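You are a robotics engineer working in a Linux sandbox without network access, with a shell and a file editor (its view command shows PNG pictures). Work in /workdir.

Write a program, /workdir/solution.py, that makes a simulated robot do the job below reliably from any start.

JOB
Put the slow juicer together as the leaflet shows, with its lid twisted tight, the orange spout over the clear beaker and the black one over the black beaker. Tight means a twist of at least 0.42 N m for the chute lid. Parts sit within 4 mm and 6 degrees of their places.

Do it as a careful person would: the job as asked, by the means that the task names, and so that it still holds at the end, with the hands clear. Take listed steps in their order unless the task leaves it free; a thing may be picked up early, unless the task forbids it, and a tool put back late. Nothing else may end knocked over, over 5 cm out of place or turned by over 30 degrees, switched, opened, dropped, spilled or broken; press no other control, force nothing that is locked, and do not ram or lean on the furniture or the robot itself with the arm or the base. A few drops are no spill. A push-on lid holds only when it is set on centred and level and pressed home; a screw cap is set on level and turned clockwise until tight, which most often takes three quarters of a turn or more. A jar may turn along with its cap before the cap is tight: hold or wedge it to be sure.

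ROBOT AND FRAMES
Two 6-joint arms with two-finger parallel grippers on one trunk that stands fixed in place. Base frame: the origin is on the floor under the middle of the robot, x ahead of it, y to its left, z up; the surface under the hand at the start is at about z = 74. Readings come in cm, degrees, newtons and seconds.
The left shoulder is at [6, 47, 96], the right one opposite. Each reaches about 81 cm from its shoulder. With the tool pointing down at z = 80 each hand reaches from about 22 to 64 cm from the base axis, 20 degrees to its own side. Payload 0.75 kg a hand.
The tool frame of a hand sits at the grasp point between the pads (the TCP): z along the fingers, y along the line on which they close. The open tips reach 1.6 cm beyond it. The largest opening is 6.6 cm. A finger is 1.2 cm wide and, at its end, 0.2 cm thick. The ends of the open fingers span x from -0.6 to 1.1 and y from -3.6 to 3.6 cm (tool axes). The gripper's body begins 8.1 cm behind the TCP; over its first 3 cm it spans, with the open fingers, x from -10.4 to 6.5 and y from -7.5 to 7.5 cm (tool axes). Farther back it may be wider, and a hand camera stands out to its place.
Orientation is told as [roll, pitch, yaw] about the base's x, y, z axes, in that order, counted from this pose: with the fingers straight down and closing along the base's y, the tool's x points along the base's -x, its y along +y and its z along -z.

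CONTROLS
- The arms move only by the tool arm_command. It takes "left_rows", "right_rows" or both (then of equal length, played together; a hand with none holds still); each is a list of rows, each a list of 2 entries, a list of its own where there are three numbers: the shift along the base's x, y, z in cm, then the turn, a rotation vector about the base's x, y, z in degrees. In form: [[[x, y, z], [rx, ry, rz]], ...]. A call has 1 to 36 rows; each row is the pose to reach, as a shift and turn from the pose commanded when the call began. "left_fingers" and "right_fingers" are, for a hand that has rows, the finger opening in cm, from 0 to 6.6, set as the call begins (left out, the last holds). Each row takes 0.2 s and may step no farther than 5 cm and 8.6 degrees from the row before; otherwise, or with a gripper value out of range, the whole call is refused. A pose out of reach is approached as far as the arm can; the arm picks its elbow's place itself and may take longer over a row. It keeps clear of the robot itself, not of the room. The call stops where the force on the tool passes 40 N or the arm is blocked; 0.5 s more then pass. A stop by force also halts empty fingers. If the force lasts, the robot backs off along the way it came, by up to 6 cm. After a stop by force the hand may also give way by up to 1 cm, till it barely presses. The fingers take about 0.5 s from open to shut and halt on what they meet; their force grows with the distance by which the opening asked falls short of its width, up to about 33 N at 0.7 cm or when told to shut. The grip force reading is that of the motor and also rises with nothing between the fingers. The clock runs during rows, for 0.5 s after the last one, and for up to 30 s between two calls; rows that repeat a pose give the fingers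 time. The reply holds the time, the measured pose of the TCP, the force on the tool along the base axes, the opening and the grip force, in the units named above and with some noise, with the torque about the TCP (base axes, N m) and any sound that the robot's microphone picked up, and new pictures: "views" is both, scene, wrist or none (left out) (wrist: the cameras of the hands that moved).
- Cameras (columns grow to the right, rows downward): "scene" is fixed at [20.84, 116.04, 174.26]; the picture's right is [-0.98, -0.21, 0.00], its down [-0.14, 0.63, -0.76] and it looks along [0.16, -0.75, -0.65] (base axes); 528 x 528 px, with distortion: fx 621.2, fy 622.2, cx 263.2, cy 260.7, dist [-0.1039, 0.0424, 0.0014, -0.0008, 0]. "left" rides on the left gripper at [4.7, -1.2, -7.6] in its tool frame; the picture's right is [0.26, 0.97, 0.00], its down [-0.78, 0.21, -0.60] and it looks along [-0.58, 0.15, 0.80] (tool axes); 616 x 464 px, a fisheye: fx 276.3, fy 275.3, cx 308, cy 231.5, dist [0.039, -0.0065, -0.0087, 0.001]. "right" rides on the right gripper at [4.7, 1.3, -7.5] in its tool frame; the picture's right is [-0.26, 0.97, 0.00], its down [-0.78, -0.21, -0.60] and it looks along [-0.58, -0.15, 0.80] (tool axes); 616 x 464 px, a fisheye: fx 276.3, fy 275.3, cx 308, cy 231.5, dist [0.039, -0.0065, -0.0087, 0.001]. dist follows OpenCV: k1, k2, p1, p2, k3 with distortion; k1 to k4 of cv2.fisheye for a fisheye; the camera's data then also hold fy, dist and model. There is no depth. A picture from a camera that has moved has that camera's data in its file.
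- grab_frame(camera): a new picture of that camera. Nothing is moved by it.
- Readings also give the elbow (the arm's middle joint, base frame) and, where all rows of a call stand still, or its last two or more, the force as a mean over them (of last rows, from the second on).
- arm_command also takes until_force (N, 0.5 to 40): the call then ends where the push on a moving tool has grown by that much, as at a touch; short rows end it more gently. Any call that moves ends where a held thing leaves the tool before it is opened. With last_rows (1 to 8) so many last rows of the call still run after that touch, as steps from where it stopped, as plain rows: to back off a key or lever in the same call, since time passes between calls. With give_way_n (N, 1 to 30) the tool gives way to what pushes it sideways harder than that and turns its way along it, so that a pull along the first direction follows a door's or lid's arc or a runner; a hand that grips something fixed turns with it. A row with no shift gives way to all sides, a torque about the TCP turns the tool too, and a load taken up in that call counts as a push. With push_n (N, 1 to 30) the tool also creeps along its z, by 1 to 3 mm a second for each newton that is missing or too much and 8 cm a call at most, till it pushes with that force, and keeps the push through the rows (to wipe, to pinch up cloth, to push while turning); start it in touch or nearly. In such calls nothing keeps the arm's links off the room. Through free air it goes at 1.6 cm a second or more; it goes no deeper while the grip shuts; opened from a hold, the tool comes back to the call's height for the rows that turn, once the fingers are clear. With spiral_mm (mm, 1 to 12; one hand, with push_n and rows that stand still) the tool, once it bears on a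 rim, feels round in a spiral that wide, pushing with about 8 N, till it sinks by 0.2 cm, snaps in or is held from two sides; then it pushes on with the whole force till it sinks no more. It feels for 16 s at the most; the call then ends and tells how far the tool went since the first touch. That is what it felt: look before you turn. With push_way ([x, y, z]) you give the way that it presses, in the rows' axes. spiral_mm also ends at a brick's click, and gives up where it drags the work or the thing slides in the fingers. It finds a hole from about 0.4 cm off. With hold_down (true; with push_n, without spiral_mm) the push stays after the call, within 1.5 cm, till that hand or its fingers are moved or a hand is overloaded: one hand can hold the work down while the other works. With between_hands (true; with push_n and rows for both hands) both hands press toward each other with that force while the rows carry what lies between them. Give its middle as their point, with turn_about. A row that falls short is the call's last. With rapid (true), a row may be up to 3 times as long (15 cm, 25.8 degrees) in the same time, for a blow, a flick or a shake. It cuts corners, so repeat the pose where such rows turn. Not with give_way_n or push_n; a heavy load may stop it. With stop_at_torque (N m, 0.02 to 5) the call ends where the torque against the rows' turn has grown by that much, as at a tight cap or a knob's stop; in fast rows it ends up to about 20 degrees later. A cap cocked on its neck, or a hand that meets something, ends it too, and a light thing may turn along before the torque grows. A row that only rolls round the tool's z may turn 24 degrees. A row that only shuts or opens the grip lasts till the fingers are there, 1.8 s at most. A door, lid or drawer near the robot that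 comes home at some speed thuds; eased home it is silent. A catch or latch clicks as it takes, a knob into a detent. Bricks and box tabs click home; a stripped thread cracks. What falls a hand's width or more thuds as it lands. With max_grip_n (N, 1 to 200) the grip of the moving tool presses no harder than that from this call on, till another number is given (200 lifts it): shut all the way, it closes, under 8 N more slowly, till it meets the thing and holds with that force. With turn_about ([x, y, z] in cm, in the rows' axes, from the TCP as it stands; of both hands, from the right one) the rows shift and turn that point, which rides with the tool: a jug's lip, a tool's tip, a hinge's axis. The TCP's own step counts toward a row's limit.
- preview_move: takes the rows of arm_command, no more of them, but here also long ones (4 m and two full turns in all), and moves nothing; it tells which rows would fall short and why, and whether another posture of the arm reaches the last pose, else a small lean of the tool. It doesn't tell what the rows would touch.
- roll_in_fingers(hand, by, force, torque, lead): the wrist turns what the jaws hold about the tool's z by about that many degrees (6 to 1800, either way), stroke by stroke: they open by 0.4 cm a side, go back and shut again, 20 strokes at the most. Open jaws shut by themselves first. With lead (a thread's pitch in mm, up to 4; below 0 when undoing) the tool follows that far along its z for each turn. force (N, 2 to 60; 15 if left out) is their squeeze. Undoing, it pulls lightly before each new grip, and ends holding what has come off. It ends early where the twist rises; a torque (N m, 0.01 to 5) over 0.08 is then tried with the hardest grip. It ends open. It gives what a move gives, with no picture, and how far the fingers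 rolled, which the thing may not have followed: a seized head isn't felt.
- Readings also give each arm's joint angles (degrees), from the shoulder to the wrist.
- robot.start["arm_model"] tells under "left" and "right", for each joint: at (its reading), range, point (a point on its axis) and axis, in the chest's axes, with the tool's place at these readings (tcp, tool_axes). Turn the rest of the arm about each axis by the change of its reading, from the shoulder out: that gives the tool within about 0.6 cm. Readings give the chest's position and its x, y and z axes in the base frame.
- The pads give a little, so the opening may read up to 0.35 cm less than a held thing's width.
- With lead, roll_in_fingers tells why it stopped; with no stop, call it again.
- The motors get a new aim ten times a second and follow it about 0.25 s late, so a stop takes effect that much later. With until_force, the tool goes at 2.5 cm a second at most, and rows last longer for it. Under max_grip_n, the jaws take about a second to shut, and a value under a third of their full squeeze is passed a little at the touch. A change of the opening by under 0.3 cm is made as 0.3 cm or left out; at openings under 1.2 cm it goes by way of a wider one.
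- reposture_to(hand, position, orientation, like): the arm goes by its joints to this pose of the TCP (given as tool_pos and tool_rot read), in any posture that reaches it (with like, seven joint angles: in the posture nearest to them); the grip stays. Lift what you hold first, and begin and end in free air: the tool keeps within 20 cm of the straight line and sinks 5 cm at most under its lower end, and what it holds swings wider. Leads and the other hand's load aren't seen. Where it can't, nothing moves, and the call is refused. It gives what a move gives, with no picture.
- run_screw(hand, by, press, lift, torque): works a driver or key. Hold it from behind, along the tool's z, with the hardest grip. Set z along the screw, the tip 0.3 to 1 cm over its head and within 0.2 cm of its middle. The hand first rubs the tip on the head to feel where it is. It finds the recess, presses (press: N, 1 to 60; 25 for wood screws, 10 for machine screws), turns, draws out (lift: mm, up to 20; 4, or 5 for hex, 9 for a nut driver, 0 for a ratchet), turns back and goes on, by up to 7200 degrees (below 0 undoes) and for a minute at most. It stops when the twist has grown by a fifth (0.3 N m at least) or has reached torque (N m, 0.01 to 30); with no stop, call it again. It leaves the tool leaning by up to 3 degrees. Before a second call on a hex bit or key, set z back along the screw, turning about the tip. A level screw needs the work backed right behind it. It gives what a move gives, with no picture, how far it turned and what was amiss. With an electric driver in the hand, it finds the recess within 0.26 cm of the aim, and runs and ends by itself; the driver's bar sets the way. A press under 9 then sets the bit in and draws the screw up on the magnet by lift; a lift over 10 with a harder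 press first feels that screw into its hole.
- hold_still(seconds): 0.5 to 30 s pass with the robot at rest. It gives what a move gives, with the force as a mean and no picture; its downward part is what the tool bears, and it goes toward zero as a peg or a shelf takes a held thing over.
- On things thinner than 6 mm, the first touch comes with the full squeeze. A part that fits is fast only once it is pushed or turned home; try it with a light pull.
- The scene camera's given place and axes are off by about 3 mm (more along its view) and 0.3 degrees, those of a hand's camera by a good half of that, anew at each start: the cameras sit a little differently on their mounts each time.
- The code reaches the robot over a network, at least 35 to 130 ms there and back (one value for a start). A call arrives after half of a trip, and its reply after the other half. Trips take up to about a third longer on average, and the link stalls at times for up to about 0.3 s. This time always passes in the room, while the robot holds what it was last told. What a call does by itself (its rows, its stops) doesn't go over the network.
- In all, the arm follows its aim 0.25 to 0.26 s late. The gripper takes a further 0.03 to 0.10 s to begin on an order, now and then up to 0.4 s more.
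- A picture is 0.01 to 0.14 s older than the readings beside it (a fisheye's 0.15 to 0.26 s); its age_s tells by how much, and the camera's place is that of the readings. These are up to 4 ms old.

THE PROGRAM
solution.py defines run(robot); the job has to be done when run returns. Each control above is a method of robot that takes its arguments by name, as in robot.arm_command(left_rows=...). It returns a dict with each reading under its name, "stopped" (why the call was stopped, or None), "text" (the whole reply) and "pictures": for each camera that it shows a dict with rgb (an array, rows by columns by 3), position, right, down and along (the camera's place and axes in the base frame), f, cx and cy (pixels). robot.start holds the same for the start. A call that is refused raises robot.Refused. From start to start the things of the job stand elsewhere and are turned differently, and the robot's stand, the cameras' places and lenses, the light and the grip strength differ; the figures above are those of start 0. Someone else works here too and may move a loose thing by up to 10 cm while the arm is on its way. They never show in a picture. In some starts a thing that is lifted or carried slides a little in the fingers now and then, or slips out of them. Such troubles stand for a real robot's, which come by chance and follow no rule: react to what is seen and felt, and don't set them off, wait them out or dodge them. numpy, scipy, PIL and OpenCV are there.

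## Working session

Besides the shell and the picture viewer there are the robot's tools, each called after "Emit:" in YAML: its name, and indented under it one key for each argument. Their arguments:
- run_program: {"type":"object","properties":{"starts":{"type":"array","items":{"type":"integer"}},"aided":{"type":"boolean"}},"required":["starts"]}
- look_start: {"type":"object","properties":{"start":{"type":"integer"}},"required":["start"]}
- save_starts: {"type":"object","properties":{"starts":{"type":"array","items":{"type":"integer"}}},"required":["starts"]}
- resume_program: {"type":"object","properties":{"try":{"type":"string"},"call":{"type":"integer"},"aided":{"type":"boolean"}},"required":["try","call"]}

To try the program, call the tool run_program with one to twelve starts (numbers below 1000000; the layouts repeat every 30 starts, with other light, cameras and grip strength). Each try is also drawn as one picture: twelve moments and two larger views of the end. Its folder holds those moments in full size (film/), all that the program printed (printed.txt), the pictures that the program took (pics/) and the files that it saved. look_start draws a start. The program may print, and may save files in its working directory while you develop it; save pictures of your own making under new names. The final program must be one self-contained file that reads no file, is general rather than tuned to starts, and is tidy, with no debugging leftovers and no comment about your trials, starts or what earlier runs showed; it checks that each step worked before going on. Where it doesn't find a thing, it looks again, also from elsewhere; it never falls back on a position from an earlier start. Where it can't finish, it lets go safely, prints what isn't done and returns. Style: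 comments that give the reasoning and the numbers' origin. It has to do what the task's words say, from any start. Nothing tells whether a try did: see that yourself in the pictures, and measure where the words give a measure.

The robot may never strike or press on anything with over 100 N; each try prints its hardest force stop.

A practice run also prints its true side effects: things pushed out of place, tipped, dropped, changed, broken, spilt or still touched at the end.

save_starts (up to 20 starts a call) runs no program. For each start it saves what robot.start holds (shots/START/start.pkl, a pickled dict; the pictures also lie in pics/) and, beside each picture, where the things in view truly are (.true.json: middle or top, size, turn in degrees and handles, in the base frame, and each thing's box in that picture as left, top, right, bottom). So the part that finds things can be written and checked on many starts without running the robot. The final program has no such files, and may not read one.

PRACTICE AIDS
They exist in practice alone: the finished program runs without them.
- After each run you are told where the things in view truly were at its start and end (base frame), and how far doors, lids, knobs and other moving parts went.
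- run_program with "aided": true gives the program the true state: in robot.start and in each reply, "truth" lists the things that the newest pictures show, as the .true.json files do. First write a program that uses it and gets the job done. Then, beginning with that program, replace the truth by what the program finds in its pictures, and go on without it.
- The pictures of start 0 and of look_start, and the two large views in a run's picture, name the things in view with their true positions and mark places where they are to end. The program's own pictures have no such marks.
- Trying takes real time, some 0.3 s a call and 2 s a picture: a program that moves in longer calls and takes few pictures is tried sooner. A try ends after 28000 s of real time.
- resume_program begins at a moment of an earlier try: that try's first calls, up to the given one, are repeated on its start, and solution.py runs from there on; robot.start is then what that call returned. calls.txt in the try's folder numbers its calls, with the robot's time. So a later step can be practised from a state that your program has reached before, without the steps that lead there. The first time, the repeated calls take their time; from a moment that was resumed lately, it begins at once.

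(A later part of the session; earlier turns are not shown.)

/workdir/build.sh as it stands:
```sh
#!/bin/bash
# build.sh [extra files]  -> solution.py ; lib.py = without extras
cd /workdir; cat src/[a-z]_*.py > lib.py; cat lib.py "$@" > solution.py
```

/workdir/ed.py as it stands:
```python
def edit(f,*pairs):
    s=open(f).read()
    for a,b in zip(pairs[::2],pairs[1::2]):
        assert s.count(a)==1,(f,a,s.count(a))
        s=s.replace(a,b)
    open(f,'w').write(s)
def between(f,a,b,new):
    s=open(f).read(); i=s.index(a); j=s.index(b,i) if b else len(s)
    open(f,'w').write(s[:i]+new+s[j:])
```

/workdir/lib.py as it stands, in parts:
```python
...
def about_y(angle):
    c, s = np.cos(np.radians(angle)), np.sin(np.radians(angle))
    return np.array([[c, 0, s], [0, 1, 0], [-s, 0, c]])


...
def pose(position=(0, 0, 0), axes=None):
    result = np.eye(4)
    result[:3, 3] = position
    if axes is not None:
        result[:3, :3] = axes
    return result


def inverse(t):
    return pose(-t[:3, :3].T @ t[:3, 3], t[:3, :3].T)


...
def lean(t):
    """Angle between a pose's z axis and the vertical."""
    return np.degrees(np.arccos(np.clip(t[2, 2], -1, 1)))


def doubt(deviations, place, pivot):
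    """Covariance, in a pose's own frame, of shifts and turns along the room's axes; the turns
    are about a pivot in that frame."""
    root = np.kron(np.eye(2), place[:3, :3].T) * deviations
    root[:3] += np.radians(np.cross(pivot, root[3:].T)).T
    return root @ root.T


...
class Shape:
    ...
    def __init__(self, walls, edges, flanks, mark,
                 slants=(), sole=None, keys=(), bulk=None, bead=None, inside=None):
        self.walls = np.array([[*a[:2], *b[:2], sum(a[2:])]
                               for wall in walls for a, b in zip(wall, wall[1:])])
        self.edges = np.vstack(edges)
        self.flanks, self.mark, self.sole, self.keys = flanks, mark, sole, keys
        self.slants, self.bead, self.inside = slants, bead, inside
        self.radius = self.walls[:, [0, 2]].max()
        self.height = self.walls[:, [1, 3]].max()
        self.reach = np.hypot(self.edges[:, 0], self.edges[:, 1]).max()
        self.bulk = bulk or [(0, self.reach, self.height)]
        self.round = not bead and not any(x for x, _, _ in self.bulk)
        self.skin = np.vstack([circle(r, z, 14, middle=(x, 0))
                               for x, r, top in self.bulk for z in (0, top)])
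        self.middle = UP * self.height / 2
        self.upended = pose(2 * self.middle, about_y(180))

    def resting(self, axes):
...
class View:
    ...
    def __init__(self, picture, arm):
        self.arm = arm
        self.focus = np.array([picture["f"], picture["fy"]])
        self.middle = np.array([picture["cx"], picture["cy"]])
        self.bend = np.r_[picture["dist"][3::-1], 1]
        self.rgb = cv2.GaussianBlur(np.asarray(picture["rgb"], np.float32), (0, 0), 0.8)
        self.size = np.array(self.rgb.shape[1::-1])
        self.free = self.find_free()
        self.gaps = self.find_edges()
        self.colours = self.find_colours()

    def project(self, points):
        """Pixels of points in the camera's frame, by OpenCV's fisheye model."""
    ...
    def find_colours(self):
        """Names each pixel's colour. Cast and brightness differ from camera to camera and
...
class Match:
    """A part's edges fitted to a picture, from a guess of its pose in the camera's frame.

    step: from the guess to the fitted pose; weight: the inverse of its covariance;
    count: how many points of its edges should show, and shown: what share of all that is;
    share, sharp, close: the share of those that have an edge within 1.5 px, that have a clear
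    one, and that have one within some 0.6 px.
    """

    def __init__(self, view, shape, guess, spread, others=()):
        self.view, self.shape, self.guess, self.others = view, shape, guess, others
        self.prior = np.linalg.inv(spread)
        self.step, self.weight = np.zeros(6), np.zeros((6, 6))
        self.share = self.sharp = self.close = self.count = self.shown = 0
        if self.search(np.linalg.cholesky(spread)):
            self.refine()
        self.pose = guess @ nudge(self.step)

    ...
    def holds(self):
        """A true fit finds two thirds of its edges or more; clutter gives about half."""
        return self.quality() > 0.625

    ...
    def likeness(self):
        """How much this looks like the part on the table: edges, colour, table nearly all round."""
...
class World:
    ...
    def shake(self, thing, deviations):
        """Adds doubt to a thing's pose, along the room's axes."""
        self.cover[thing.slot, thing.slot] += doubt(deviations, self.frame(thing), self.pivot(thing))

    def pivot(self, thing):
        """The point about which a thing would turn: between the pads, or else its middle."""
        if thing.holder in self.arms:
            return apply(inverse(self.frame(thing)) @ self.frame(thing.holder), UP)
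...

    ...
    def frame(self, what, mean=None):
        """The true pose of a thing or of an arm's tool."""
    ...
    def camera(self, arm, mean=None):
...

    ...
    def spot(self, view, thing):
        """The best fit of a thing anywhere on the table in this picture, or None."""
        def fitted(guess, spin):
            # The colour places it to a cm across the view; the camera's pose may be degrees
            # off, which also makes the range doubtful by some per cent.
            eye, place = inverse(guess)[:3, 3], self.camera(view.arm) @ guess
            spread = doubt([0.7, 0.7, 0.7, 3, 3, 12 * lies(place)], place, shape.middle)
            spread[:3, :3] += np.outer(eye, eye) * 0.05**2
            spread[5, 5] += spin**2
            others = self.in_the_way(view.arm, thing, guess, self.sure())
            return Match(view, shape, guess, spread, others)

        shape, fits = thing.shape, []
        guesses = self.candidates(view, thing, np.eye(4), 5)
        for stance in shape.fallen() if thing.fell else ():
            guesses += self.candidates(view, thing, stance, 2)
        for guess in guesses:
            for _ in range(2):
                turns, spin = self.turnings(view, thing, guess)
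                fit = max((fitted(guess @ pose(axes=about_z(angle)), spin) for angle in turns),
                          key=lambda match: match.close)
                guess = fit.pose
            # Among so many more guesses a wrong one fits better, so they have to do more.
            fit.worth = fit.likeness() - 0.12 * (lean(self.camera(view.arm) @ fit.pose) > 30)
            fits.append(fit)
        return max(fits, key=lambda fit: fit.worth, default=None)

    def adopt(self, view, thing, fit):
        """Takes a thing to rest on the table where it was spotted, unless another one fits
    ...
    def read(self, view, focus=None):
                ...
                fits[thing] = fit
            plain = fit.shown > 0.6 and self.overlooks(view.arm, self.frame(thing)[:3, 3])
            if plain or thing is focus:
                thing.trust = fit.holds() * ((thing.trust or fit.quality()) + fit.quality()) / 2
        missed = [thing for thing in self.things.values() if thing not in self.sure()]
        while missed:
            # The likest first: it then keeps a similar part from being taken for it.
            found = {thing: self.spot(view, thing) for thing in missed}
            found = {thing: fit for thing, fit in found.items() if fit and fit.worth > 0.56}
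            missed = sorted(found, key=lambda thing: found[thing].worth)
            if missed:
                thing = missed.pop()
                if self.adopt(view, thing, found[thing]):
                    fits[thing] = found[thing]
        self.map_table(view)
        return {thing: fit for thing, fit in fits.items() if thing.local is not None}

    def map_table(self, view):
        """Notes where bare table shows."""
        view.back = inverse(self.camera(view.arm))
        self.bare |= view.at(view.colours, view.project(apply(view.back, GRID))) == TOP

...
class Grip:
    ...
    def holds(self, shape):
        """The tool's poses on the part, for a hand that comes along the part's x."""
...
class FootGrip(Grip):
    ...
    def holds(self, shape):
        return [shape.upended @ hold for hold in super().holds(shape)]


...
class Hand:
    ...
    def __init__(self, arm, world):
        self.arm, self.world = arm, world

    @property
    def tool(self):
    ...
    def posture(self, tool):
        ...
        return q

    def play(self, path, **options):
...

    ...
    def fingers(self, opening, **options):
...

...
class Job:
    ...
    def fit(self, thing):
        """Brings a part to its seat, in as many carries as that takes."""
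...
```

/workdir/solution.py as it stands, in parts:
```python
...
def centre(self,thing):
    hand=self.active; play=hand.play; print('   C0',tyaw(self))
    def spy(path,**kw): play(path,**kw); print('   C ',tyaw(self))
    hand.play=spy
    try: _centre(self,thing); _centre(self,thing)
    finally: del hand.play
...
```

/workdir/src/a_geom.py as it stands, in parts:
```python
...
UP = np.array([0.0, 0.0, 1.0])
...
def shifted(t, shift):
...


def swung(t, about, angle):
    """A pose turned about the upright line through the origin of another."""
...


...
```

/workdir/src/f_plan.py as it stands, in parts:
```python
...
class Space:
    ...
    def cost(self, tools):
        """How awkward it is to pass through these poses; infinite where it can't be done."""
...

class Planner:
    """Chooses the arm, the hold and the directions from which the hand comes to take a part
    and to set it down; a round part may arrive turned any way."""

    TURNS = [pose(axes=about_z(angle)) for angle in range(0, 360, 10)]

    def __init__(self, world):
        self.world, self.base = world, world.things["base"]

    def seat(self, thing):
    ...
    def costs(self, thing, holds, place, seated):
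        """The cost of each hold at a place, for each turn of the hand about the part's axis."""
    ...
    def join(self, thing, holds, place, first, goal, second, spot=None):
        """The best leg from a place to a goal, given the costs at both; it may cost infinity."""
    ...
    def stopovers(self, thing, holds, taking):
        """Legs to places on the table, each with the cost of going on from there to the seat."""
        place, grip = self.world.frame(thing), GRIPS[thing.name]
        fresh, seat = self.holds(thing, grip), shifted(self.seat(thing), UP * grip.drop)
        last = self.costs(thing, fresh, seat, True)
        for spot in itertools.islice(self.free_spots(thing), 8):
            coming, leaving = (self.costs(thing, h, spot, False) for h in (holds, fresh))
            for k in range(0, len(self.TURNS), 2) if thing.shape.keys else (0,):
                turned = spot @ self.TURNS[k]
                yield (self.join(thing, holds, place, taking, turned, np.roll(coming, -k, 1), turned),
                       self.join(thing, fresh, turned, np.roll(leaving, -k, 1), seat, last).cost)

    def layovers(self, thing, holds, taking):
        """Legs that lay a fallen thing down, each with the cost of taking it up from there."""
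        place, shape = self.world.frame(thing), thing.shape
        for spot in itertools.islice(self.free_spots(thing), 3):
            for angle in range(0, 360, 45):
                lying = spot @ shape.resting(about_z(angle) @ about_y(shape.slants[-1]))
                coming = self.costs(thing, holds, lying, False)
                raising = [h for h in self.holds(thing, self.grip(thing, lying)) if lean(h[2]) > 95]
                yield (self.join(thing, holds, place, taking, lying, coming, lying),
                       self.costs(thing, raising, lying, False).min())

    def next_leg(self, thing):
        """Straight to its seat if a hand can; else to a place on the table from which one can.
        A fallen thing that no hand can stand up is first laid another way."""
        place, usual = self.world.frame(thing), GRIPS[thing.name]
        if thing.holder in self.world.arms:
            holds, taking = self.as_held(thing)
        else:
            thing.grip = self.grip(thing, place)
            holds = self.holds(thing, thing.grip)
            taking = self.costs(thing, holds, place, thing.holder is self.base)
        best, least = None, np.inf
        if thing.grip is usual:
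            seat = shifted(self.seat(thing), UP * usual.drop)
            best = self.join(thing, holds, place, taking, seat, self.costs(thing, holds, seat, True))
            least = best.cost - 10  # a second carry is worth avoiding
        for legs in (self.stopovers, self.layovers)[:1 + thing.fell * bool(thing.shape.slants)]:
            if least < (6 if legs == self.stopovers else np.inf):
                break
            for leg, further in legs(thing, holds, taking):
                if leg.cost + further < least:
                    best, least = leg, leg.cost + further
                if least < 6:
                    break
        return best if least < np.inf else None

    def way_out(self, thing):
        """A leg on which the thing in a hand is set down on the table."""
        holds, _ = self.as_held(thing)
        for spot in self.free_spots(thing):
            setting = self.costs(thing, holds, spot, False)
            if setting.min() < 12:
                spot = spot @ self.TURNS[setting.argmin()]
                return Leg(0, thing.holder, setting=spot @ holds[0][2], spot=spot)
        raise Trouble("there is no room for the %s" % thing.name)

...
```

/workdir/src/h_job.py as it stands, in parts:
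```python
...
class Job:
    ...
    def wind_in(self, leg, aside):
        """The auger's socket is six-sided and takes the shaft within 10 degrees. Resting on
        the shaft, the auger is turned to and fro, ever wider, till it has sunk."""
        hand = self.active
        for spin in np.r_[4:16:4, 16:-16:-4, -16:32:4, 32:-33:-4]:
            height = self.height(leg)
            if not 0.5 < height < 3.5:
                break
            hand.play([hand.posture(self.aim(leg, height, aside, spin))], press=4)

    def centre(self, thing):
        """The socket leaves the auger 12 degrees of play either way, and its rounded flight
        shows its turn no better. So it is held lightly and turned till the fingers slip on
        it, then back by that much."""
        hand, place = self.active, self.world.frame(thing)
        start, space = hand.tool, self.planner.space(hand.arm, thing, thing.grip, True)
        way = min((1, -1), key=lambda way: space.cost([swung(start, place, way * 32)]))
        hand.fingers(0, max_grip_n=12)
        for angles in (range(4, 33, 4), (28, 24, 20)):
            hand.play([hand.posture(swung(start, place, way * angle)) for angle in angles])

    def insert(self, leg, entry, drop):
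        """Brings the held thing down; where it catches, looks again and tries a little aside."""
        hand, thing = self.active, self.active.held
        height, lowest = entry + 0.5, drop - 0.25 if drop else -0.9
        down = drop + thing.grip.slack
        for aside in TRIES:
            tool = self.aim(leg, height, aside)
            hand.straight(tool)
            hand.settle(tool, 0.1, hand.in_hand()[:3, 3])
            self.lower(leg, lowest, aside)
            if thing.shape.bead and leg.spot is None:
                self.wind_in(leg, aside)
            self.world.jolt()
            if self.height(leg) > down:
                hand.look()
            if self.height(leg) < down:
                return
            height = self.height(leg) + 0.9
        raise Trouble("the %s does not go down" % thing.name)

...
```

```bash
cd /workdir && python - <<'E'
from ed import *
between('src/h_job.py','    def centre(self, thing):','    def insert(','''    def centre(self, thing):
        """The socket leaves the auger 18 degrees of play either way, and its rounded flight
        shows its turn no better. So it is held lightly and turned by 40 degrees, within which
        it meets the shaft and the fingers slip on it, and then back by 18."""
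        hand, place = self.active, self.world.frame(thing)
        start, space = hand.tool, self.planner.space(hand.arm, thing, thing.grip, True)
        way = min((1, -1), key=lambda way: space.cost([swung(start, place, way * 28)]))
        hand.fingers(0, max_grip_n=12)
        for angles in (range(-4, -13, -4), range(-8, 29, 4), range(25, 9, -3)):
            hand.play([hand.posture(swung(start, place, way * angle)) for angle in angles])

''')
edit('src/h_job.py','''        """The auger's socket is six-sided and takes the shaft within 10 degrees. Resting on
        the shaft, the auger is turned to and fro, ever wider, till it has sunk."""''','''        """The auger's socket is six-sided and takes the shaft within some 12 degrees. Resting
        on the shaft, the auger is turned to and fro, ever wider, till it has sunk."""''')
between('src/f_plan.py','''        best, least = None, np.inf
        if thing.grip is usual:''','    def way_out(','''        best = np.inf, None
        if thing.grip is usual:
            seat = shifted(self.seat(thing), UP * usual.drop)
            leg = self.join(thing, holds, place, taking, seat, self.costs(thing, holds, seat, True))
            best = leg.cost - 10, leg  # a second carry is worth avoiding
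        best = cheapest(best, self.stopovers(thing, holds, taking))
        if best[0] == np.inf and thing.fell and thing.shape.slants:
            best = cheapest(best, self.layovers(thing, holds, taking))
        return best[1] if best[0] < np.inf else None

''')
edit('src/f_plan.py','''                yield (self.join(thing, holds, place, taking, turned, np.roll(coming, -k, 1), turned),
                       self.join(thing, fresh, turned, np.roll(leaving, -k, 1), seat, last).cost)
''','''                leg = self.join(thing, holds, place, taking, turned, np.roll(coming, -k, 1), turned)
                onward = self.join(thing, fresh, turned, np.roll(leaving, -k, 1), seat, last)
                yield leg.cost + onward.cost, leg
''','''                yield (self.join(thing, holds, place, taking, lying, coming, lying),
                       self.costs(thing, raising, lying, False).min())
''','''                leg = self.join(thing, holds, place, taking, lying, coming, lying)
                yield leg.cost + self.costs(thing, raising, lying, False).min(), leg
''','''        """Legs to places on the table, each with the cost of going on from there to the seat."""''',
'''        """Legs to places on the table; their costs include going on from there to the seat."""''',
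'''        """Legs that lay a fallen thing down, each with the cost of taking it up from there."""''',
'''        """Legs that lay a fallen thing down; their costs include taking it up from there."""''',
'''class Planner:
''','''def cheapest(best, others):
    """Of pairs of a cost and a leg, the cheapest or the first with nothing awkward about it."""
    while best[0] >= 6 and (other := next(others, None)):
        best = min(best, other, key=lambda pair: pair[0])
    return best


class Planner:
''')
E
python --version; sed -i 's/_centre(self,thing); _centre(self,thing)/_centre(self,thing)/' src/cen_hook.txt; ./build.sh src/dbg.py src/cen_hook.txt; export OMP_NUM_THREADS=1 OPENBLAS_NUM_THREADS=1; cat pl2.py; python pl2.py runs/018_start38/state025.pkl; awk 'length>100{print FILENAME":"FNR": "length}' src/[a-z]_*.py
```

```text
Python 3.13.15
from replay import *
f=sys.argv[1]; st=pickle.load(open(f,'rb'))
arms=[Arm(Fake(_st0:=pickle.load(open('shots/0/start.pkl','rb'))),s) for s in('left','right')]
for name,sl in (('pulp beaker',90),('pusher',85),('strainer',180),('strainer',83),('auger',90),('auger',113)):
  for ang in (0,60,120,180,240,300) if sl<180 else (0,):
    W=World(arms); thaw(W,st); P=Planner(W); th=W.things[name]; th.fell=True; p=W.frame(th)[:3,3]*[1,1,0]+UP*TABLE
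    W.put(th,pose(p)@th.shape.resting(about_z(ang)@about_y(sl)),[.1]*6); out='%s %d %d %s:'%(name,sl,ang,p[:2].round())
    for k in range(4):
        t0=time.time(); leg=P.next_leg(th)
        if leg is None: out+=' NONE %.0fs'%(time.time()-t0); break
        out+=' | %s c%.1f h%.0f %.0f>%.0f %s %.0fs'%(leg.arm.side[0],leg.cost,180-lean(leg.hold),180-lean(leg.taking),180-lean(leg.setting),'seat' if leg.spot is None else 'lean%.0f'%lean(leg.spot),time.time()-t0)
        if leg.spot is None: break
        W.put(th,leg.spot,[.1]*6)
    print(out,flush=True)
pulp beaker 90 0 [51.00 57.00]: | l c9.7 h64 32>64 lean0 2s | l c1.3 h20 20>20 seat 0s
pulp beaker 90 60 [51.00 57.00]: | l c4.9 h50 44>50 lean0 2s | l c1.4 h20 20>20 seat 0s
pulp beaker 90 120 [51.00 57.00]: | l c4.2 h50 41>50 lean0 1s | l c1.3 h20 20>20 seat 0s
pulp beaker 90 180 [51.00 57.00]: | l c13.6 h69 23>69 lean0 2s | l c1.3 h20 20>20 seat 0s
pulp beaker 90 240 [51.00 57.00]: | l c4.4 h50 44>50 lean0 1s | l c1.4 h20 20>20 seat 0s
pulp beaker 90 300 [51.00 57.00]: | l c4.9 h50 40>50 lean0 2s | l c1.4 h20 20>20 seat 0s
pusher 85 0 [ 29.00 -34.00]: | r c4.1 h50 36>50 lean0 1s | l c1.0 h20 20>20 seat 0s
pusher 85 60 [ 29.00 -34.00]: | r c4.1 h50 36>50 lean0 1s | l c1.0 h20 20>20 seat 0s
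pusher 85 120 [ 29.00 -34.00]: | r c5.2 h50 39>50 lean0 2s | l c1.2 h20 20>20 seat 0s
pusher 85 180 [ 29.00 -34.00]: | r c7.4 h110 27>27 lean85 5s | l c6.3 h58 27>58 lean0 2s | l c0.7 h20 20>20 seat 0s
pusher 85 240 [ 29.00 -34.00]: | r c8.3 h50 39>50 lean0 2s | l c1.2 h20 20>20 seat 0s
pusher 85 300 [ 29.00 -34.00]: | r c4.6 h50 36>50 lean0 1s | l c1.0 h20 20>20 seat 0s
strainer 180 0 [ 47.00 -20.00]: | r c8.4 h135 45>55 lean83 8s | l c3.2 h38 61>38 seat 0s
strainer 83 0 [ 47.00 -20.00]: | r c11.0 h56 53>56 seat 0s
strainer 83 60 [ 47.00 -20.00]: NONE 11s
strainer 83 120 [ 47.00 -20.00]: | r c1.9 h45 39>45 seat 0s
strainer 83 180 [ 47.00 -20.00]: | r c3.1 h45 42>45 seat 0s
strainer 83 240 [ 47.00 -20.00]: | r c3.2 h45 51>45 seat 0s
strainer 83 300 [ 47.00 -20.00]: | r c3.7 h51 37>51 seat 0s
auger 90 0 [ 34.00 -10.00]: | r c4.4 h50 41>50 lean0 0s | l c0.9 h20 20>20 seat 0s
auger 90 60 [ 34.00 -10.00]: | l c10.8 h58 33>58 lean0 2s | l c0.8 h20 20>20 seat 0s
auger 90 120 [ 34.00 -10.00]: | r c3.4 h50 41>50 lean0 0s | l c0.9 h20 20>20 seat 0s
auger 90 180 [ 34.00 -10.00]: | r c10.2 h58 32>58 lean0 2s | l c0.9 h20 20>20 seat 0s
auger 90 240 [ 34.00 -10.00]: | r c7.8 h50 44>50 lean0 2s | l c1.0 h30 30>30 seat 0s
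auger 90 300 [ 34.00 -10.00]: | r c8.3 h58 37>58 lean0 2s | l c0.9 h20 20>20 seat 0s
auger 113 0 [ 34.00 -10.00]: | r c21.7 h64 50>64 lean0 2s | l c0.9 h20 20>20 seat 0s
auger 113 60 [ 34.00 -10.00]: | l c20.0 h64 57>64 lean0 2s | l c0.7 h20 20>20 seat 0s
auger 113 120 [ 34.00 -10.00]: | r c11.5 h64 50>64 lean0 2s | l c0.9 h20 20>20 seat 0s
auger 113 180 [ 34.00 -10.00]: | r c5.4 h110 10>3 lean113 4s | r c13.1 h64 50>64 lean0 2s | l c0.8 h20 20>20 seat 0s
auger 113 240 [ 34.00 -10.00]: | r c5.3 h110 3>3 lean113 4s | r c13.1 h64 50>64 lean0 2s | l c0.8 h20 20>20 seat 0s
auger 113 300 [ 34.00 -10.00]: | r c14.2 h64 53>64 lean0 2s | l c0.9 h20 20>20 seat 0s
src/e_world.py:59: 101
```

```bash
cd /workdir && python - <<'E'
from ed import *
edit('src/e_world.py','''        self.cover[thing.slot, thing.slot] += doubt(deviations, self.frame(thing), self.pivot(thing))
''','''        place, pivot = self.frame(thing), self.pivot(thing)
        self.cover[thing.slot, thing.slot] += doubt(deviations, place, pivot)
''','''        view.back = inverse(self.camera(view.arm))
        self.bare''','''        view.back = inverse(self.camera(view.arm))
        self.bare''')
edit('src/d_view.py','''        self.colours = self.find_colours()
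''','''        self.colours = self.find_colours()
        self.back = None  # from the room's frame to the camera's, once the picture is read
''','''    step: from the guess to the fitted pose; weight: the inverse of its covariance;
''','''    step: from the guess to the fitted pose; weight: the inverse of the covariance with which
    the picture alone gives that step, and pull: the step so given, times that weight;
''','''        self.step, self.weight = np.zeros(6), np.zeros((6, 6))
''','''        self.step, self.pull, self.weight = np.zeros(6), np.zeros(6), np.zeros((6, 6))
        self.change = None  # how the guess changes with the state of the filter that made it
''')
edit('src/e_world.py','''        """The best fit of a thing anywhere on the table in this picture, or None."""''',
'''        """The best fit of a thing anywhere on the table in this picture, after its worth."""''',
'''            fit.worth = fit.likeness() - 0.12 * (lean(self.camera(view.arm) @ fit.pose) > 30)
            fits.append(fit)
        return max(fits, key=lambda fit: fit.worth, default=None)
''','''            fallen = lean(self.camera(view.arm) @ fit.pose) > 30
            fits.append((fit.likeness() - 0.12 * fallen, fit))
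        return max(fits, key=lambda pair: pair[0], default=(0, None))
''','''            found = {thing: fit for thing, fit in found.items() if fit and fit.worth > 0.56}
            missed = sorted(found, key=lambda thing: found[thing].worth)
            if missed:
                thing = missed.pop()
                if self.adopt(view, thing, found[thing]):
                    fits[thing] = found[thing]
''','''            missed = sorted((t for t in missed if found[t][0] > 0.56), key=lambda t: found[t][0])
            if missed:
                thing = missed.pop()
                if self.adopt(view, thing, found[thing][1]):
                    fits[thing] = found[thing][1]
''')
edit('src/e_world.py','''"""The best fit of a thing anywhere on the table in this picture, after its worth."""''','''"""The best fit of a thing anywhere on the table in this picture, as (worth, fit)."""''')
edit('src/g_hand.py','''        self.arm, self.world = arm, world
''','''        self.arm, self.world = arm, world
        self.view = None  # its camera's last picture
''')
edit('src/c_shapes.py','''        self.upended = pose(2 * self.middle, about_y(180))
''','')
edit('src/f_plan.py','''        return [shape.upended @ hold for hold in super().holds(shape)]''','''        return [pose(UP * shape.height, about_y(180)) @ hold for hold in super().holds(shape)]''')
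E
grep -n "upended\|\.worth" src/*.py src/*.txt surv.py | head; cat > src/dbg_add.txt <<'E'
E
cat >> src/dbg.py <<'E'
E
./build.sh src/dbg.py; export OMP_NUM_THREADS=1 OPENBLAS_NUM_THREADS=1; python -m pyflakes lib.py 2>&1 | head; time python surv.py 009 | tail -15
```

```text
python3.13: No module named pyflakes
start30 mean 0.30 15s  base yaw 0 juice beaker trust 0.78 chamber yaw -0 auger trust 0.77
start31 mean 0.43 14s  base yaw -0 chamber yaw -1
start32 mean 1.02 16s  base yaw 0 juice beaker trust 0.78 chamber yaw 0
start33 mean 0.78 15s  base yaw 0 chamber yaw -0
start34 mean 0.20 17s  base yaw -0 chamber yaw -0 auger trust 0.79
start35 mean 0.46 16s  base yaw -0 chamber yaw -1
start36 mean 0.40 16s  base yaw 0 chamber yaw -0
start37 mean 0.44 18s  base yaw 0 juice beaker trust 0.77 chamber yaw 1 auger trust 0.76
start38 mean 0.34 15s  base yaw 0 chamber yaw 0
start39 mean 0.84 14s  base yaw 0 chamber yaw 0 auger trust 0.79
real	2m37.043s
user	2m36.210s
sys	0m0.345s
```

Emit:
run_program:
  starts: [78,79,80,81,82,83,84,85,86,87,88,89]
  aided: true

```text
start 78: the program ran to its end; ended at 610 s after 484 calls; force stops 0; side effects: none; picture: runs/027_start78/film.png
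truly, at the start (base frame, cm): juice beaker middle [53.2, -20.7, 77.3], turned -169.0 degrees; pulp beaker middle [68.8, 54.0, 77.3], turned -110.0 degrees; shaft seal middle [39.9, 44.6, 74.5], turned -62.0 degrees; juicing chamber middle [63.1, 38.6, 77.7], turned 160.0 degrees; wiper cage middle [44.0, -2.0, 77.2], turned 74.0 degrees; strainer cone middle [70.0, -18.7, 77.4], turned 78.0 degrees; auger middle [59.4, -11.8, 77.8], turned -117.0 degrees; feed funnel middle [44.7, 34.7, 75.7], turned 150.0 degrees; food pusher middle [43.8, 22.8, 77.9], turned 159.0 degrees; chute lid middle [51.6, 57.8, 77.3], turned 160.0 degrees; slow juicer base middle [58.0, 13.0, 80.7], turned -90.0 degrees
truly, at the end (base frame, cm): juice beaker middle [58.0, 3.9, 78.5], turned 151.0 degrees; pulp beaker middle [58.1, 22.1, 78.5], turned 161.0 degrees; juicing chamber middle [58.1, 12.8, 87.2], turned -90.0 degrees; feed funnel middle [58.1, 12.9, 97.3], turned -171.0 degrees; food pusher middle [58.1, 12.8, 96.4], turned -99.0 degrees; chute lid middle [58.1, 12.8, 93.5], turned -70.0 degrees
END calls 484 t 610

start 79: the program ran to its end; ended at 146 s after 112 calls; force stops 0; side effects: none; picture: runs/027_start79/film.png
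truly, at the start (base frame, cm): juice beaker middle [38.2, -16.8, 77.3], turned -140.0 degrees; pulp beaker middle [26.4, 28.5, 77.3], turned -1.0 degrees; shaft seal middle [31.1, 48.6, 74.5], turned 122.0 degrees; juicing chamber middle [40.7, 30.5, 77.7], turned -110.0 degrees; wiper cage middle [58.9, -7.9, 77.2], turned -79.0 degrees; strainer cone middle [47.1, -33.6, 77.4], turned -141.0 degrees; auger middle [28.0, -12.1, 77.8], turned -160.0 degrees; feed funnel middle [27.8, 0.1, 75.7], turned -135.0 degrees; food pusher middle [29.8, -43.0, 77.9], turned -77.0 degrees; chute lid middle [47.5, 52.6, 77.3], turned -149.0 degrees; slow juicer base middle [43.0, 3.0, 80.7], turned -90.0 degrees
truly, at the end (base frame, cm): juice beaker middle [38.2, -16.8, 77.3], turned -140.0 degrees; pulp beaker middle [46.3, 14.3, 79.0], turned 113.0 degrees; shaft seal middle [31.1, 48.6, 74.5], turned 122.0 degrees; juicing chamber middle [41.6, 30.4, 77.7], turned -101.0 degrees; wiper cage middle [58.9, -7.9, 77.2], turned -79.0 degrees; strainer cone middle [47.1, -33.6, 77.4], turned -141.0 degrees; auger middle [28.0, -12.1, 77.8], turned -160.0 degrees; feed funnel middle [27.8, 0.1, 75.7], turned -135.0 degrees; food pusher middle [29.8, -43.0, 77.9], turned -77.0 degrees; chute lid middle [47.5, 52.6, 77.3], turned -149.0 degrees
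END calls 112 t 146

start 80: the program ran to its end; ended at 778 s after 575 calls; force stops 0; side effects: none; picture: runs/027_start80/film.png
truly, at the start (base frame, cm): juice beaker middle [29.8, -30.7, 77.3], turned 159.0 degrees; pulp beaker middle [45.3, 61.3, 77.3], turned -126.0 degrees; shaft seal middle [56.2, 44.3, 74.5], turned 53.0 degrees; juicing chamber middle [45.5, 43.3, 77.7], turned -103.0 degrees; wiper cage middle [27.8, 15.4, 77.2], turned -67.0 degrees; strainer cone middle [49.8, -23.8, 77.4], turned -37.0 degrees; auger middle [56.1, 11.1, 77.8], turned 95.0 degrees; feed funnel middle [27.8, 39.6, 75.7], turned 55.0 degrees; food pusher middle [53.1, -4.4, 77.9], turned -125.0 degrees; chute lid middle [27.9, 56.9, 77.3], turned -152.0 degrees; slow juicer base middle [43.0, 18.0, 80.7], turned -90.0 degrees
truly, at the end (base frame, cm): juice beaker middle [43.0, 8.8, 78.5], turned 70.0 degrees; pulp beaker middle [43.1, 27.2, 78.5], turned 25.0 degrees; juicing chamber middle [43.1, 17.9, 87.2], turned -92.0 degrees; feed funnel middle [43.1, 17.9, 97.3], turned 102.0 degrees; food pusher middle [43.0, 18.0, 96.4], turned -133.0 degrees; chute lid middle [43.1, 17.9, 93.5], turned -87.0 degrees; long post middle [48.0, -75.5, 81.7], turned -90.0 degrees; long post middle [48.0, -80.5, 81.7], turned -90.0 degrees
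END calls 575 t 778

start 81: the program ran to its end; ended at 566 s after 426 calls; force stops 0; side effects: none; picture: runs/027_start81/film.png
truly, at the start (base frame, cm): juice beaker middle [36.3, -26.2, 77.3], turned -145.0 degrees; pulp beaker middle [54.4, 34.3, 77.3], turned -57.0 degrees; shaft seal middle [36.4, 10.9, 74.5], turned -68.0 degrees; juicing chamber middle [53.2, 19.9, 77.7], turned -177.0 degrees; wiper cage middle [57.6, -38.8, 77.2], turned -6.0 degrees; strainer cone middle [67.6, -7.2, 77.4], turned 173.0 degrees; auger middle [45.6, -34.9, 77.8], turned 176.0 degrees; feed funnel middle [38.2, -14.1, 75.7], turned 6.0 degrees; food pusher middle [39.5, -0.7, 77.9], turned -16.0 degrees; chute lid middle [36.5, 46.5, 77.3], turned -116.0 degrees; slow juicer base middle [53.0, -2.0, 80.7], turned -90.0 degrees
truly, at the end (base frame, cm): juice beaker middle [53.1, -11.2, 78.5], turned 4.0 degrees; pulp beaker middle [53.0, 7.1, 78.5], turned 161.0 degrees; juicing chamber middle [52.9, -1.9, 87.2], turned -90.0 degrees; feed funnel middle [52.9, -1.9, 97.3], turned -25.0 degrees; food pusher middle [52.8, -2.0, 96.4], turned 36.0 degrees; chute lid middle [52.9, -1.9, 93.5], turned -125.0 degrees
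END calls 426 t 566

start 82: the program ran to its end; ended at 544 s after 445 calls; force stops 0; side effects: none; picture: runs/027_start82/film.png
truly, at the start (base frame, cm): juice beaker middle [30.0, -24.3, 77.3], turned -96.0 degrees; pulp beaker middle [43.6, 58.9, 77.3], turned -114.0 degrees; shaft seal middle [50.7, 44.1, 74.5], turned 162.0 degrees; juicing chamber middle [38.8, 39.7, 77.7], turned -100.0 degrees; wiper cage middle [56.3, 0.3, 77.2], turned -83.0 degrees; strainer cone middle [53.2, -19.6, 77.4], turned -76.0 degrees; auger middle [25.6, 1.0, 77.8], turned -48.0 degrees; feed funnel middle [24.9, 35.1, 75.7], turned -15.0 degrees; food pusher middle [33.9, -10.8, 77.9], turned 142.0 degrees; chute lid middle [27.4, 62.7, 77.3], turned -171.0 degrees; slow juicer base middle [38.0, 13.0, 80.7], turned -90.0 degrees; juicer leaflet middle [66.5, 35.2, 87.3], turned -97.0 degrees
truly, at the end (base frame, cm): juice beaker middle [38.1, 3.9, 78.5], turned -178.0 degrees; pulp beaker middle [38.1, 22.1, 78.5], turned 25.0 degrees; juicing chamber middle [38.1, 13.0, 87.2], turned -92.0 degrees; feed funnel middle [38.1, 13.0, 97.3], turned 35.0 degrees; food pusher middle [38.1, 13.0, 96.4], turned 151.0 degrees; chute lid middle [38.1, 13.0, 93.5], turned -127.0 degrees; long post middle [43.0, -80.5, 81.7], turned -90.0 degrees
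END calls 445 t 544

start 83: the program ran to its end; ended at 548 s after 416 calls; force stops 0; side effects: none; picture: runs/027_start83/film.png
truly, at the start (base frame, cm): juice beaker middle [42.0, -40.6, 77.3], turned 82.0 degrees; pulp beaker middle [46.5, 49.4, 77.3], turned -147.0 degrees; shaft seal middle [56.6, 32.5, 74.5], turned 130.0 degrees; juicing chamber middle [46.9, 34.4, 77.7], turned -90.0 degrees; wiper cage middle [50.8, -23.1, 77.2], turned -47.0 degrees; strainer cone middle [28.4, -24.4, 77.4], turned 99.0 degrees; auger middle [38.2, -14.3, 77.8], turned 35.0 degrees; feed funnel middle [23.9, 12.2, 75.7], turned 42.0 degrees; food pusher middle [30.0, -3.0, 77.9], turned -14.0 degrees; chute lid middle [27.5, 37.0, 77.3], turned -72.0 degrees; slow juicer base middle [43.0, 8.0, 80.7], turned -90.0 degrees
truly, at the end (base frame, cm): juice beaker middle [43.0, -1.1, 78.5], turned 53.0 degrees; pulp beaker middle [43.0, 17.1, 78.5], turned 23.0 degrees; juicing chamber middle [43.1, 7.9, 87.2], turned -92.0 degrees; feed funnel middle [43.0, 7.9, 97.3], turned 179.0 degrees; food pusher middle [43.1, 7.8, 96.4], turned -4.0 degrees; chute lid middle [43.1, 7.9, 93.5], turned 56.0 degrees
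END calls 416 t 548

start 84: the program ran to its end; ended at 617 s after 485 calls; force stops 0; side effects: none; picture: runs/027_start84/film.png
truly, at the start (base frame, cm): juice beaker middle [29.1, -24.7, 77.3], turned -91.0 degrees; pulp beaker middle [62.7, 16.0, 77.3], turned 29.0 degrees; shaft seal middle [33.8, 17.6, 74.5], turned -64.0 degrees; juicing chamber middle [39.9, 29.1, 77.7], turned 173.0 degrees; wiper cage middle [63.2, -12.1, 77.2], turned -136.0 degrees; strainer cone middle [41.1, -23.2, 77.4], turned -117.0 degrees; auger middle [44.7, -38.3, 77.8], turned -138.0 degrees; feed funnel middle [55.2, 46.2, 75.7], turned -131.0 degrees; food pusher middle [36.6, 9.0, 77.9], turned 77.0 degrees; chute lid middle [38.2, 50.7, 77.3], turned -111.0 degrees; slow juicer base middle [48.0, 3.0, 80.7], turned -90.0 degrees
truly, at the end (base frame, cm): juice beaker middle [48.1, -6.1, 78.5], turned 81.0 degrees; pulp beaker middle [48.0, 12.1, 78.5], turned -41.0 degrees; juicing chamber middle [48.1, 2.9, 87.2], turned -91.0 degrees; feed funnel middle [48.1, 2.9, 97.3], turned -148.0 degrees; food pusher middle [48.0, 2.9, 96.4], turned -13.0 degrees; chute lid middle [48.1, 2.9, 93.5], turned -139.0 degrees
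END calls 485 t 617

start 85: the program ran to its end; ended at 682 s after 520 calls; force stops 0; side effects: none; picture: runs/027_start85/film.png
truly, at the start (base frame, cm): juice beaker middle [48.2, -13.9, 77.3], turned 41.0 degrees; pulp beaker middle [43.1, 35.7, 77.3], turned -126.0 degrees; shaft seal middle [62.6, 30.2, 74.5], turned -46.0 degrees; juicing chamber middle [38.4, 56.7, 77.7], turned -91.0 degrees; wiper cage middle [30.0, -17.9, 77.2], turned -75.0 degrees; strainer cone middle [67.2, -17.0, 77.4], turned 13.0 degrees; auger middle [37.7, -36.5, 77.8], turned -19.0 degrees; feed funnel middle [37.4, 7.0, 75.7], turned 32.0 degrees; food pusher middle [58.6, -28.3, 77.9], turned 71.0 degrees; chute lid middle [57.0, 54.9, 77.3], turned -160.0 degrees; slow juicer base middle [53.0, 8.0, 80.7], turned -90.0 degrees
truly, at the end (base frame, cm): juice beaker middle [53.1, -1.2, 78.5], turned 152.0 degrees; pulp beaker middle [53.1, 17.1, 78.5], turned -87.0 degrees; juicing chamber middle [53.1, 8.0, 87.2], turned -92.0 degrees; feed funnel middle [53.1, 8.0, 97.3], turned 158.0 degrees; food pusher middle [53.2, 8.0, 96.4], turned 58.0 degrees; chute lid middle [53.1, 8.0, 93.5], turned 148.0 degrees
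END calls 520 t 682

start 86: the program ran to its end; ended at 549 s after 446 calls; force stops 0; side effects: none; picture: runs/027_start86/film.png
truly, at the start (base frame, cm): juice beaker middle [26.3, -15.0, 77.3], turned 39.0 degrees; pulp beaker middle [52.7, 55.7, 77.3], turned -73.0 degrees; shaft seal middle [28.6, 6.9, 74.5], turned -30.0 degrees; juicing chamber middle [48.7, 39.1, 77.7], turned -108.0 degrees; wiper cage middle [59.1, -26.0, 77.2], turned 27.0 degrees; strainer cone middle [28.5, -29.6, 77.4], turned 93.0 degrees; auger middle [35.2, -7.6, 77.8], turned -80.0 degrees; feed funnel middle [27.5, 30.6, 75.7], turned 9.0 degrees; food pusher middle [40.5, -34.9, 77.9], turned 2.0 degrees; chute lid middle [31.4, 59.7, 77.3], turned -86.0 degrees; slow juicer base middle [43.0, 13.0, 80.7], turned -90.0 degrees
truly, at the end (base frame, cm): juice beaker middle [43.1, 3.9, 78.5], turned -50.0 degrees; pulp beaker middle [43.1, 22.1, 78.5], turned -103.0 degrees; juicing chamber middle [43.1, 13.1, 87.2], turned -92.0 degrees; feed funnel middle [43.1, 13.0, 97.3], turned 50.0 degrees; food pusher middle [43.2, 13.0, 96.4], turned 151.0 degrees; chute lid middle [43.1, 13.1, 93.5], turned -127.0 degrees; long post middle [48.0, -80.5, 81.7], turned -90.0 degrees
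END calls 446 t 549

start 87: the program ran to its end; ended at 617 s after 477 calls; force stops 0; side effects: none; picture: runs/027_start87/film.png
truly, at the start (base frame, cm): juice beaker middle [37.0, -14.7, 77.3], turned 164.0 degrees; pulp beaker middle [39.4, 20.5, 77.3], turned -122.0 degrees; shaft seal middle [38.5, 29.5, 74.5], turned -42.0 degrees; juicing chamber middle [63.0, 23.2, 77.7], turned 79.0 degrees; wiper cage middle [69.7, -24.4, 77.2], turned 87.0 degrees; strainer cone middle [66.8, -39.2, 77.4], turned -151.0 degrees; auger middle [41.1, -34.3, 77.8], turned -122.0 degrees; feed funnel middle [36.1, 4.0, 75.7], turned 32.0 degrees; food pusher middle [51.1, -28.4, 77.9], turned -27.0 degrees; chute lid middle [58.8, 44.1, 77.3], turned -134.0 degrees; slow juicer base middle [53.0, -2.0, 80.7], turned -90.0 degrees
truly, at the end (base frame, cm): juice beaker middle [53.0, -11.1, 78.5], turned 114.0 degrees; pulp beaker middle [53.0, 7.2, 78.5], turned 118.0 degrees; juicing chamber middle [53.0, -2.1, 87.2], turned -93.0 degrees; feed funnel middle [53.1, -2.1, 97.3], turned 138.0 degrees; food pusher middle [53.0, -2.1, 96.4], turned -95.0 degrees; chute lid middle [53.0, -2.1, 93.5], turned 4.0 degrees
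END calls 477 t 617

start 88: the program ran to its end; ended at 541 s after 429 calls; force stops 0; side effects: none; picture: runs/027_start88/film.png
truly, at the start (base frame, cm): juice beaker middle [30.4, -6.1, 77.3], turned -6.0 degrees; pulp beaker middle [31.0, 7.9, 77.3], turned 23.0 degrees; shaft seal middle [32.9, 37.6, 74.5], turned 91.0 degrees; juicing chamber middle [57.4, 23.1, 77.7], turned -62.0 degrees; wiper cage middle [46.9, -28.3, 77.2], turned 15.0 degrees; strainer cone middle [41.3, -44.4, 77.4], turned 89.0 degrees; auger middle [71.5, -31.2, 77.8], turned -23.0 degrees; feed funnel middle [37.0, 27.4, 75.7], turned 118.0 degrees; food pusher middle [28.6, -28.7, 77.9], turned 146.0 degrees; chute lid middle [55.4, 44.3, 77.3], turned 5.0 degrees; slow juicer base middle [48.0, -2.0, 80.7], turned -90.0 degrees
truly, at the end (base frame, cm): juice beaker middle [48.0, -11.2, 78.5], turned -67.0 degrees; pulp beaker middle [48.1, 7.1, 78.5], turned 86.0 degrees; juicing chamber middle [48.0, -2.1, 87.2], turned -92.0 degrees; feed funnel middle [48.1, -2.0, 97.3], turned 174.0 degrees; food pusher middle [48.2, -2.0, 96.4], turned 36.0 degrees; chute lid middle [48.0, -2.1, 93.5], turned -51.0 degrees
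END calls 429 t 541

start 89: the program ran to its end; ended at 550 s after 436 calls; force stops 0; side effects: none; picture: runs/027_start89/film.png
truly, at the start (base frame, cm): juice beaker middle [31.8, -26.7, 77.3], turned 179.0 degrees; pulp beaker middle [56.4, 50.1, 77.3], turned 145.0 degrees; shaft seal middle [40.0, 25.5, 74.5], turned 41.0 degrees; juicing chamber middle [54.3, 28.4, 77.7], turned -72.0 degrees; wiper cage middle [45.8, -21.6, 77.2], turned 177.0 degrees; strainer cone middle [42.4, -39.9, 77.4], turned -73.0 degrees; auger middle [61.2, -16.3, 77.8], turned -150.0 degrees; feed funnel middle [34.6, 7.8, 75.7], turned -9.0 degrees; food pusher middle [34.3, -8.6, 77.9], turned -91.0 degrees; chute lid middle [33.0, 49.3, 77.3], turned -63.0 degrees; slow juicer base middle [48.0, 3.0, 80.7], turned -90.0 degrees
truly, at the end (base frame, cm): juice beaker middle [48.0, -6.1, 78.5], turned 110.0 degrees; pulp beaker middle [48.1, 12.1, 78.5], turned -5.0 degrees; juicing chamber middle [48.0, 2.9, 87.2], turned -91.0 degrees; feed funnel middle [48.0, 2.9, 97.3], turned 102.0 degrees; food pusher middle [48.1, 2.8, 96.4], turned -122.0 degrees; chute lid middle [48.0, 2.9, 93.5], turned 47.0 degrees
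END calls 436 t 550
```

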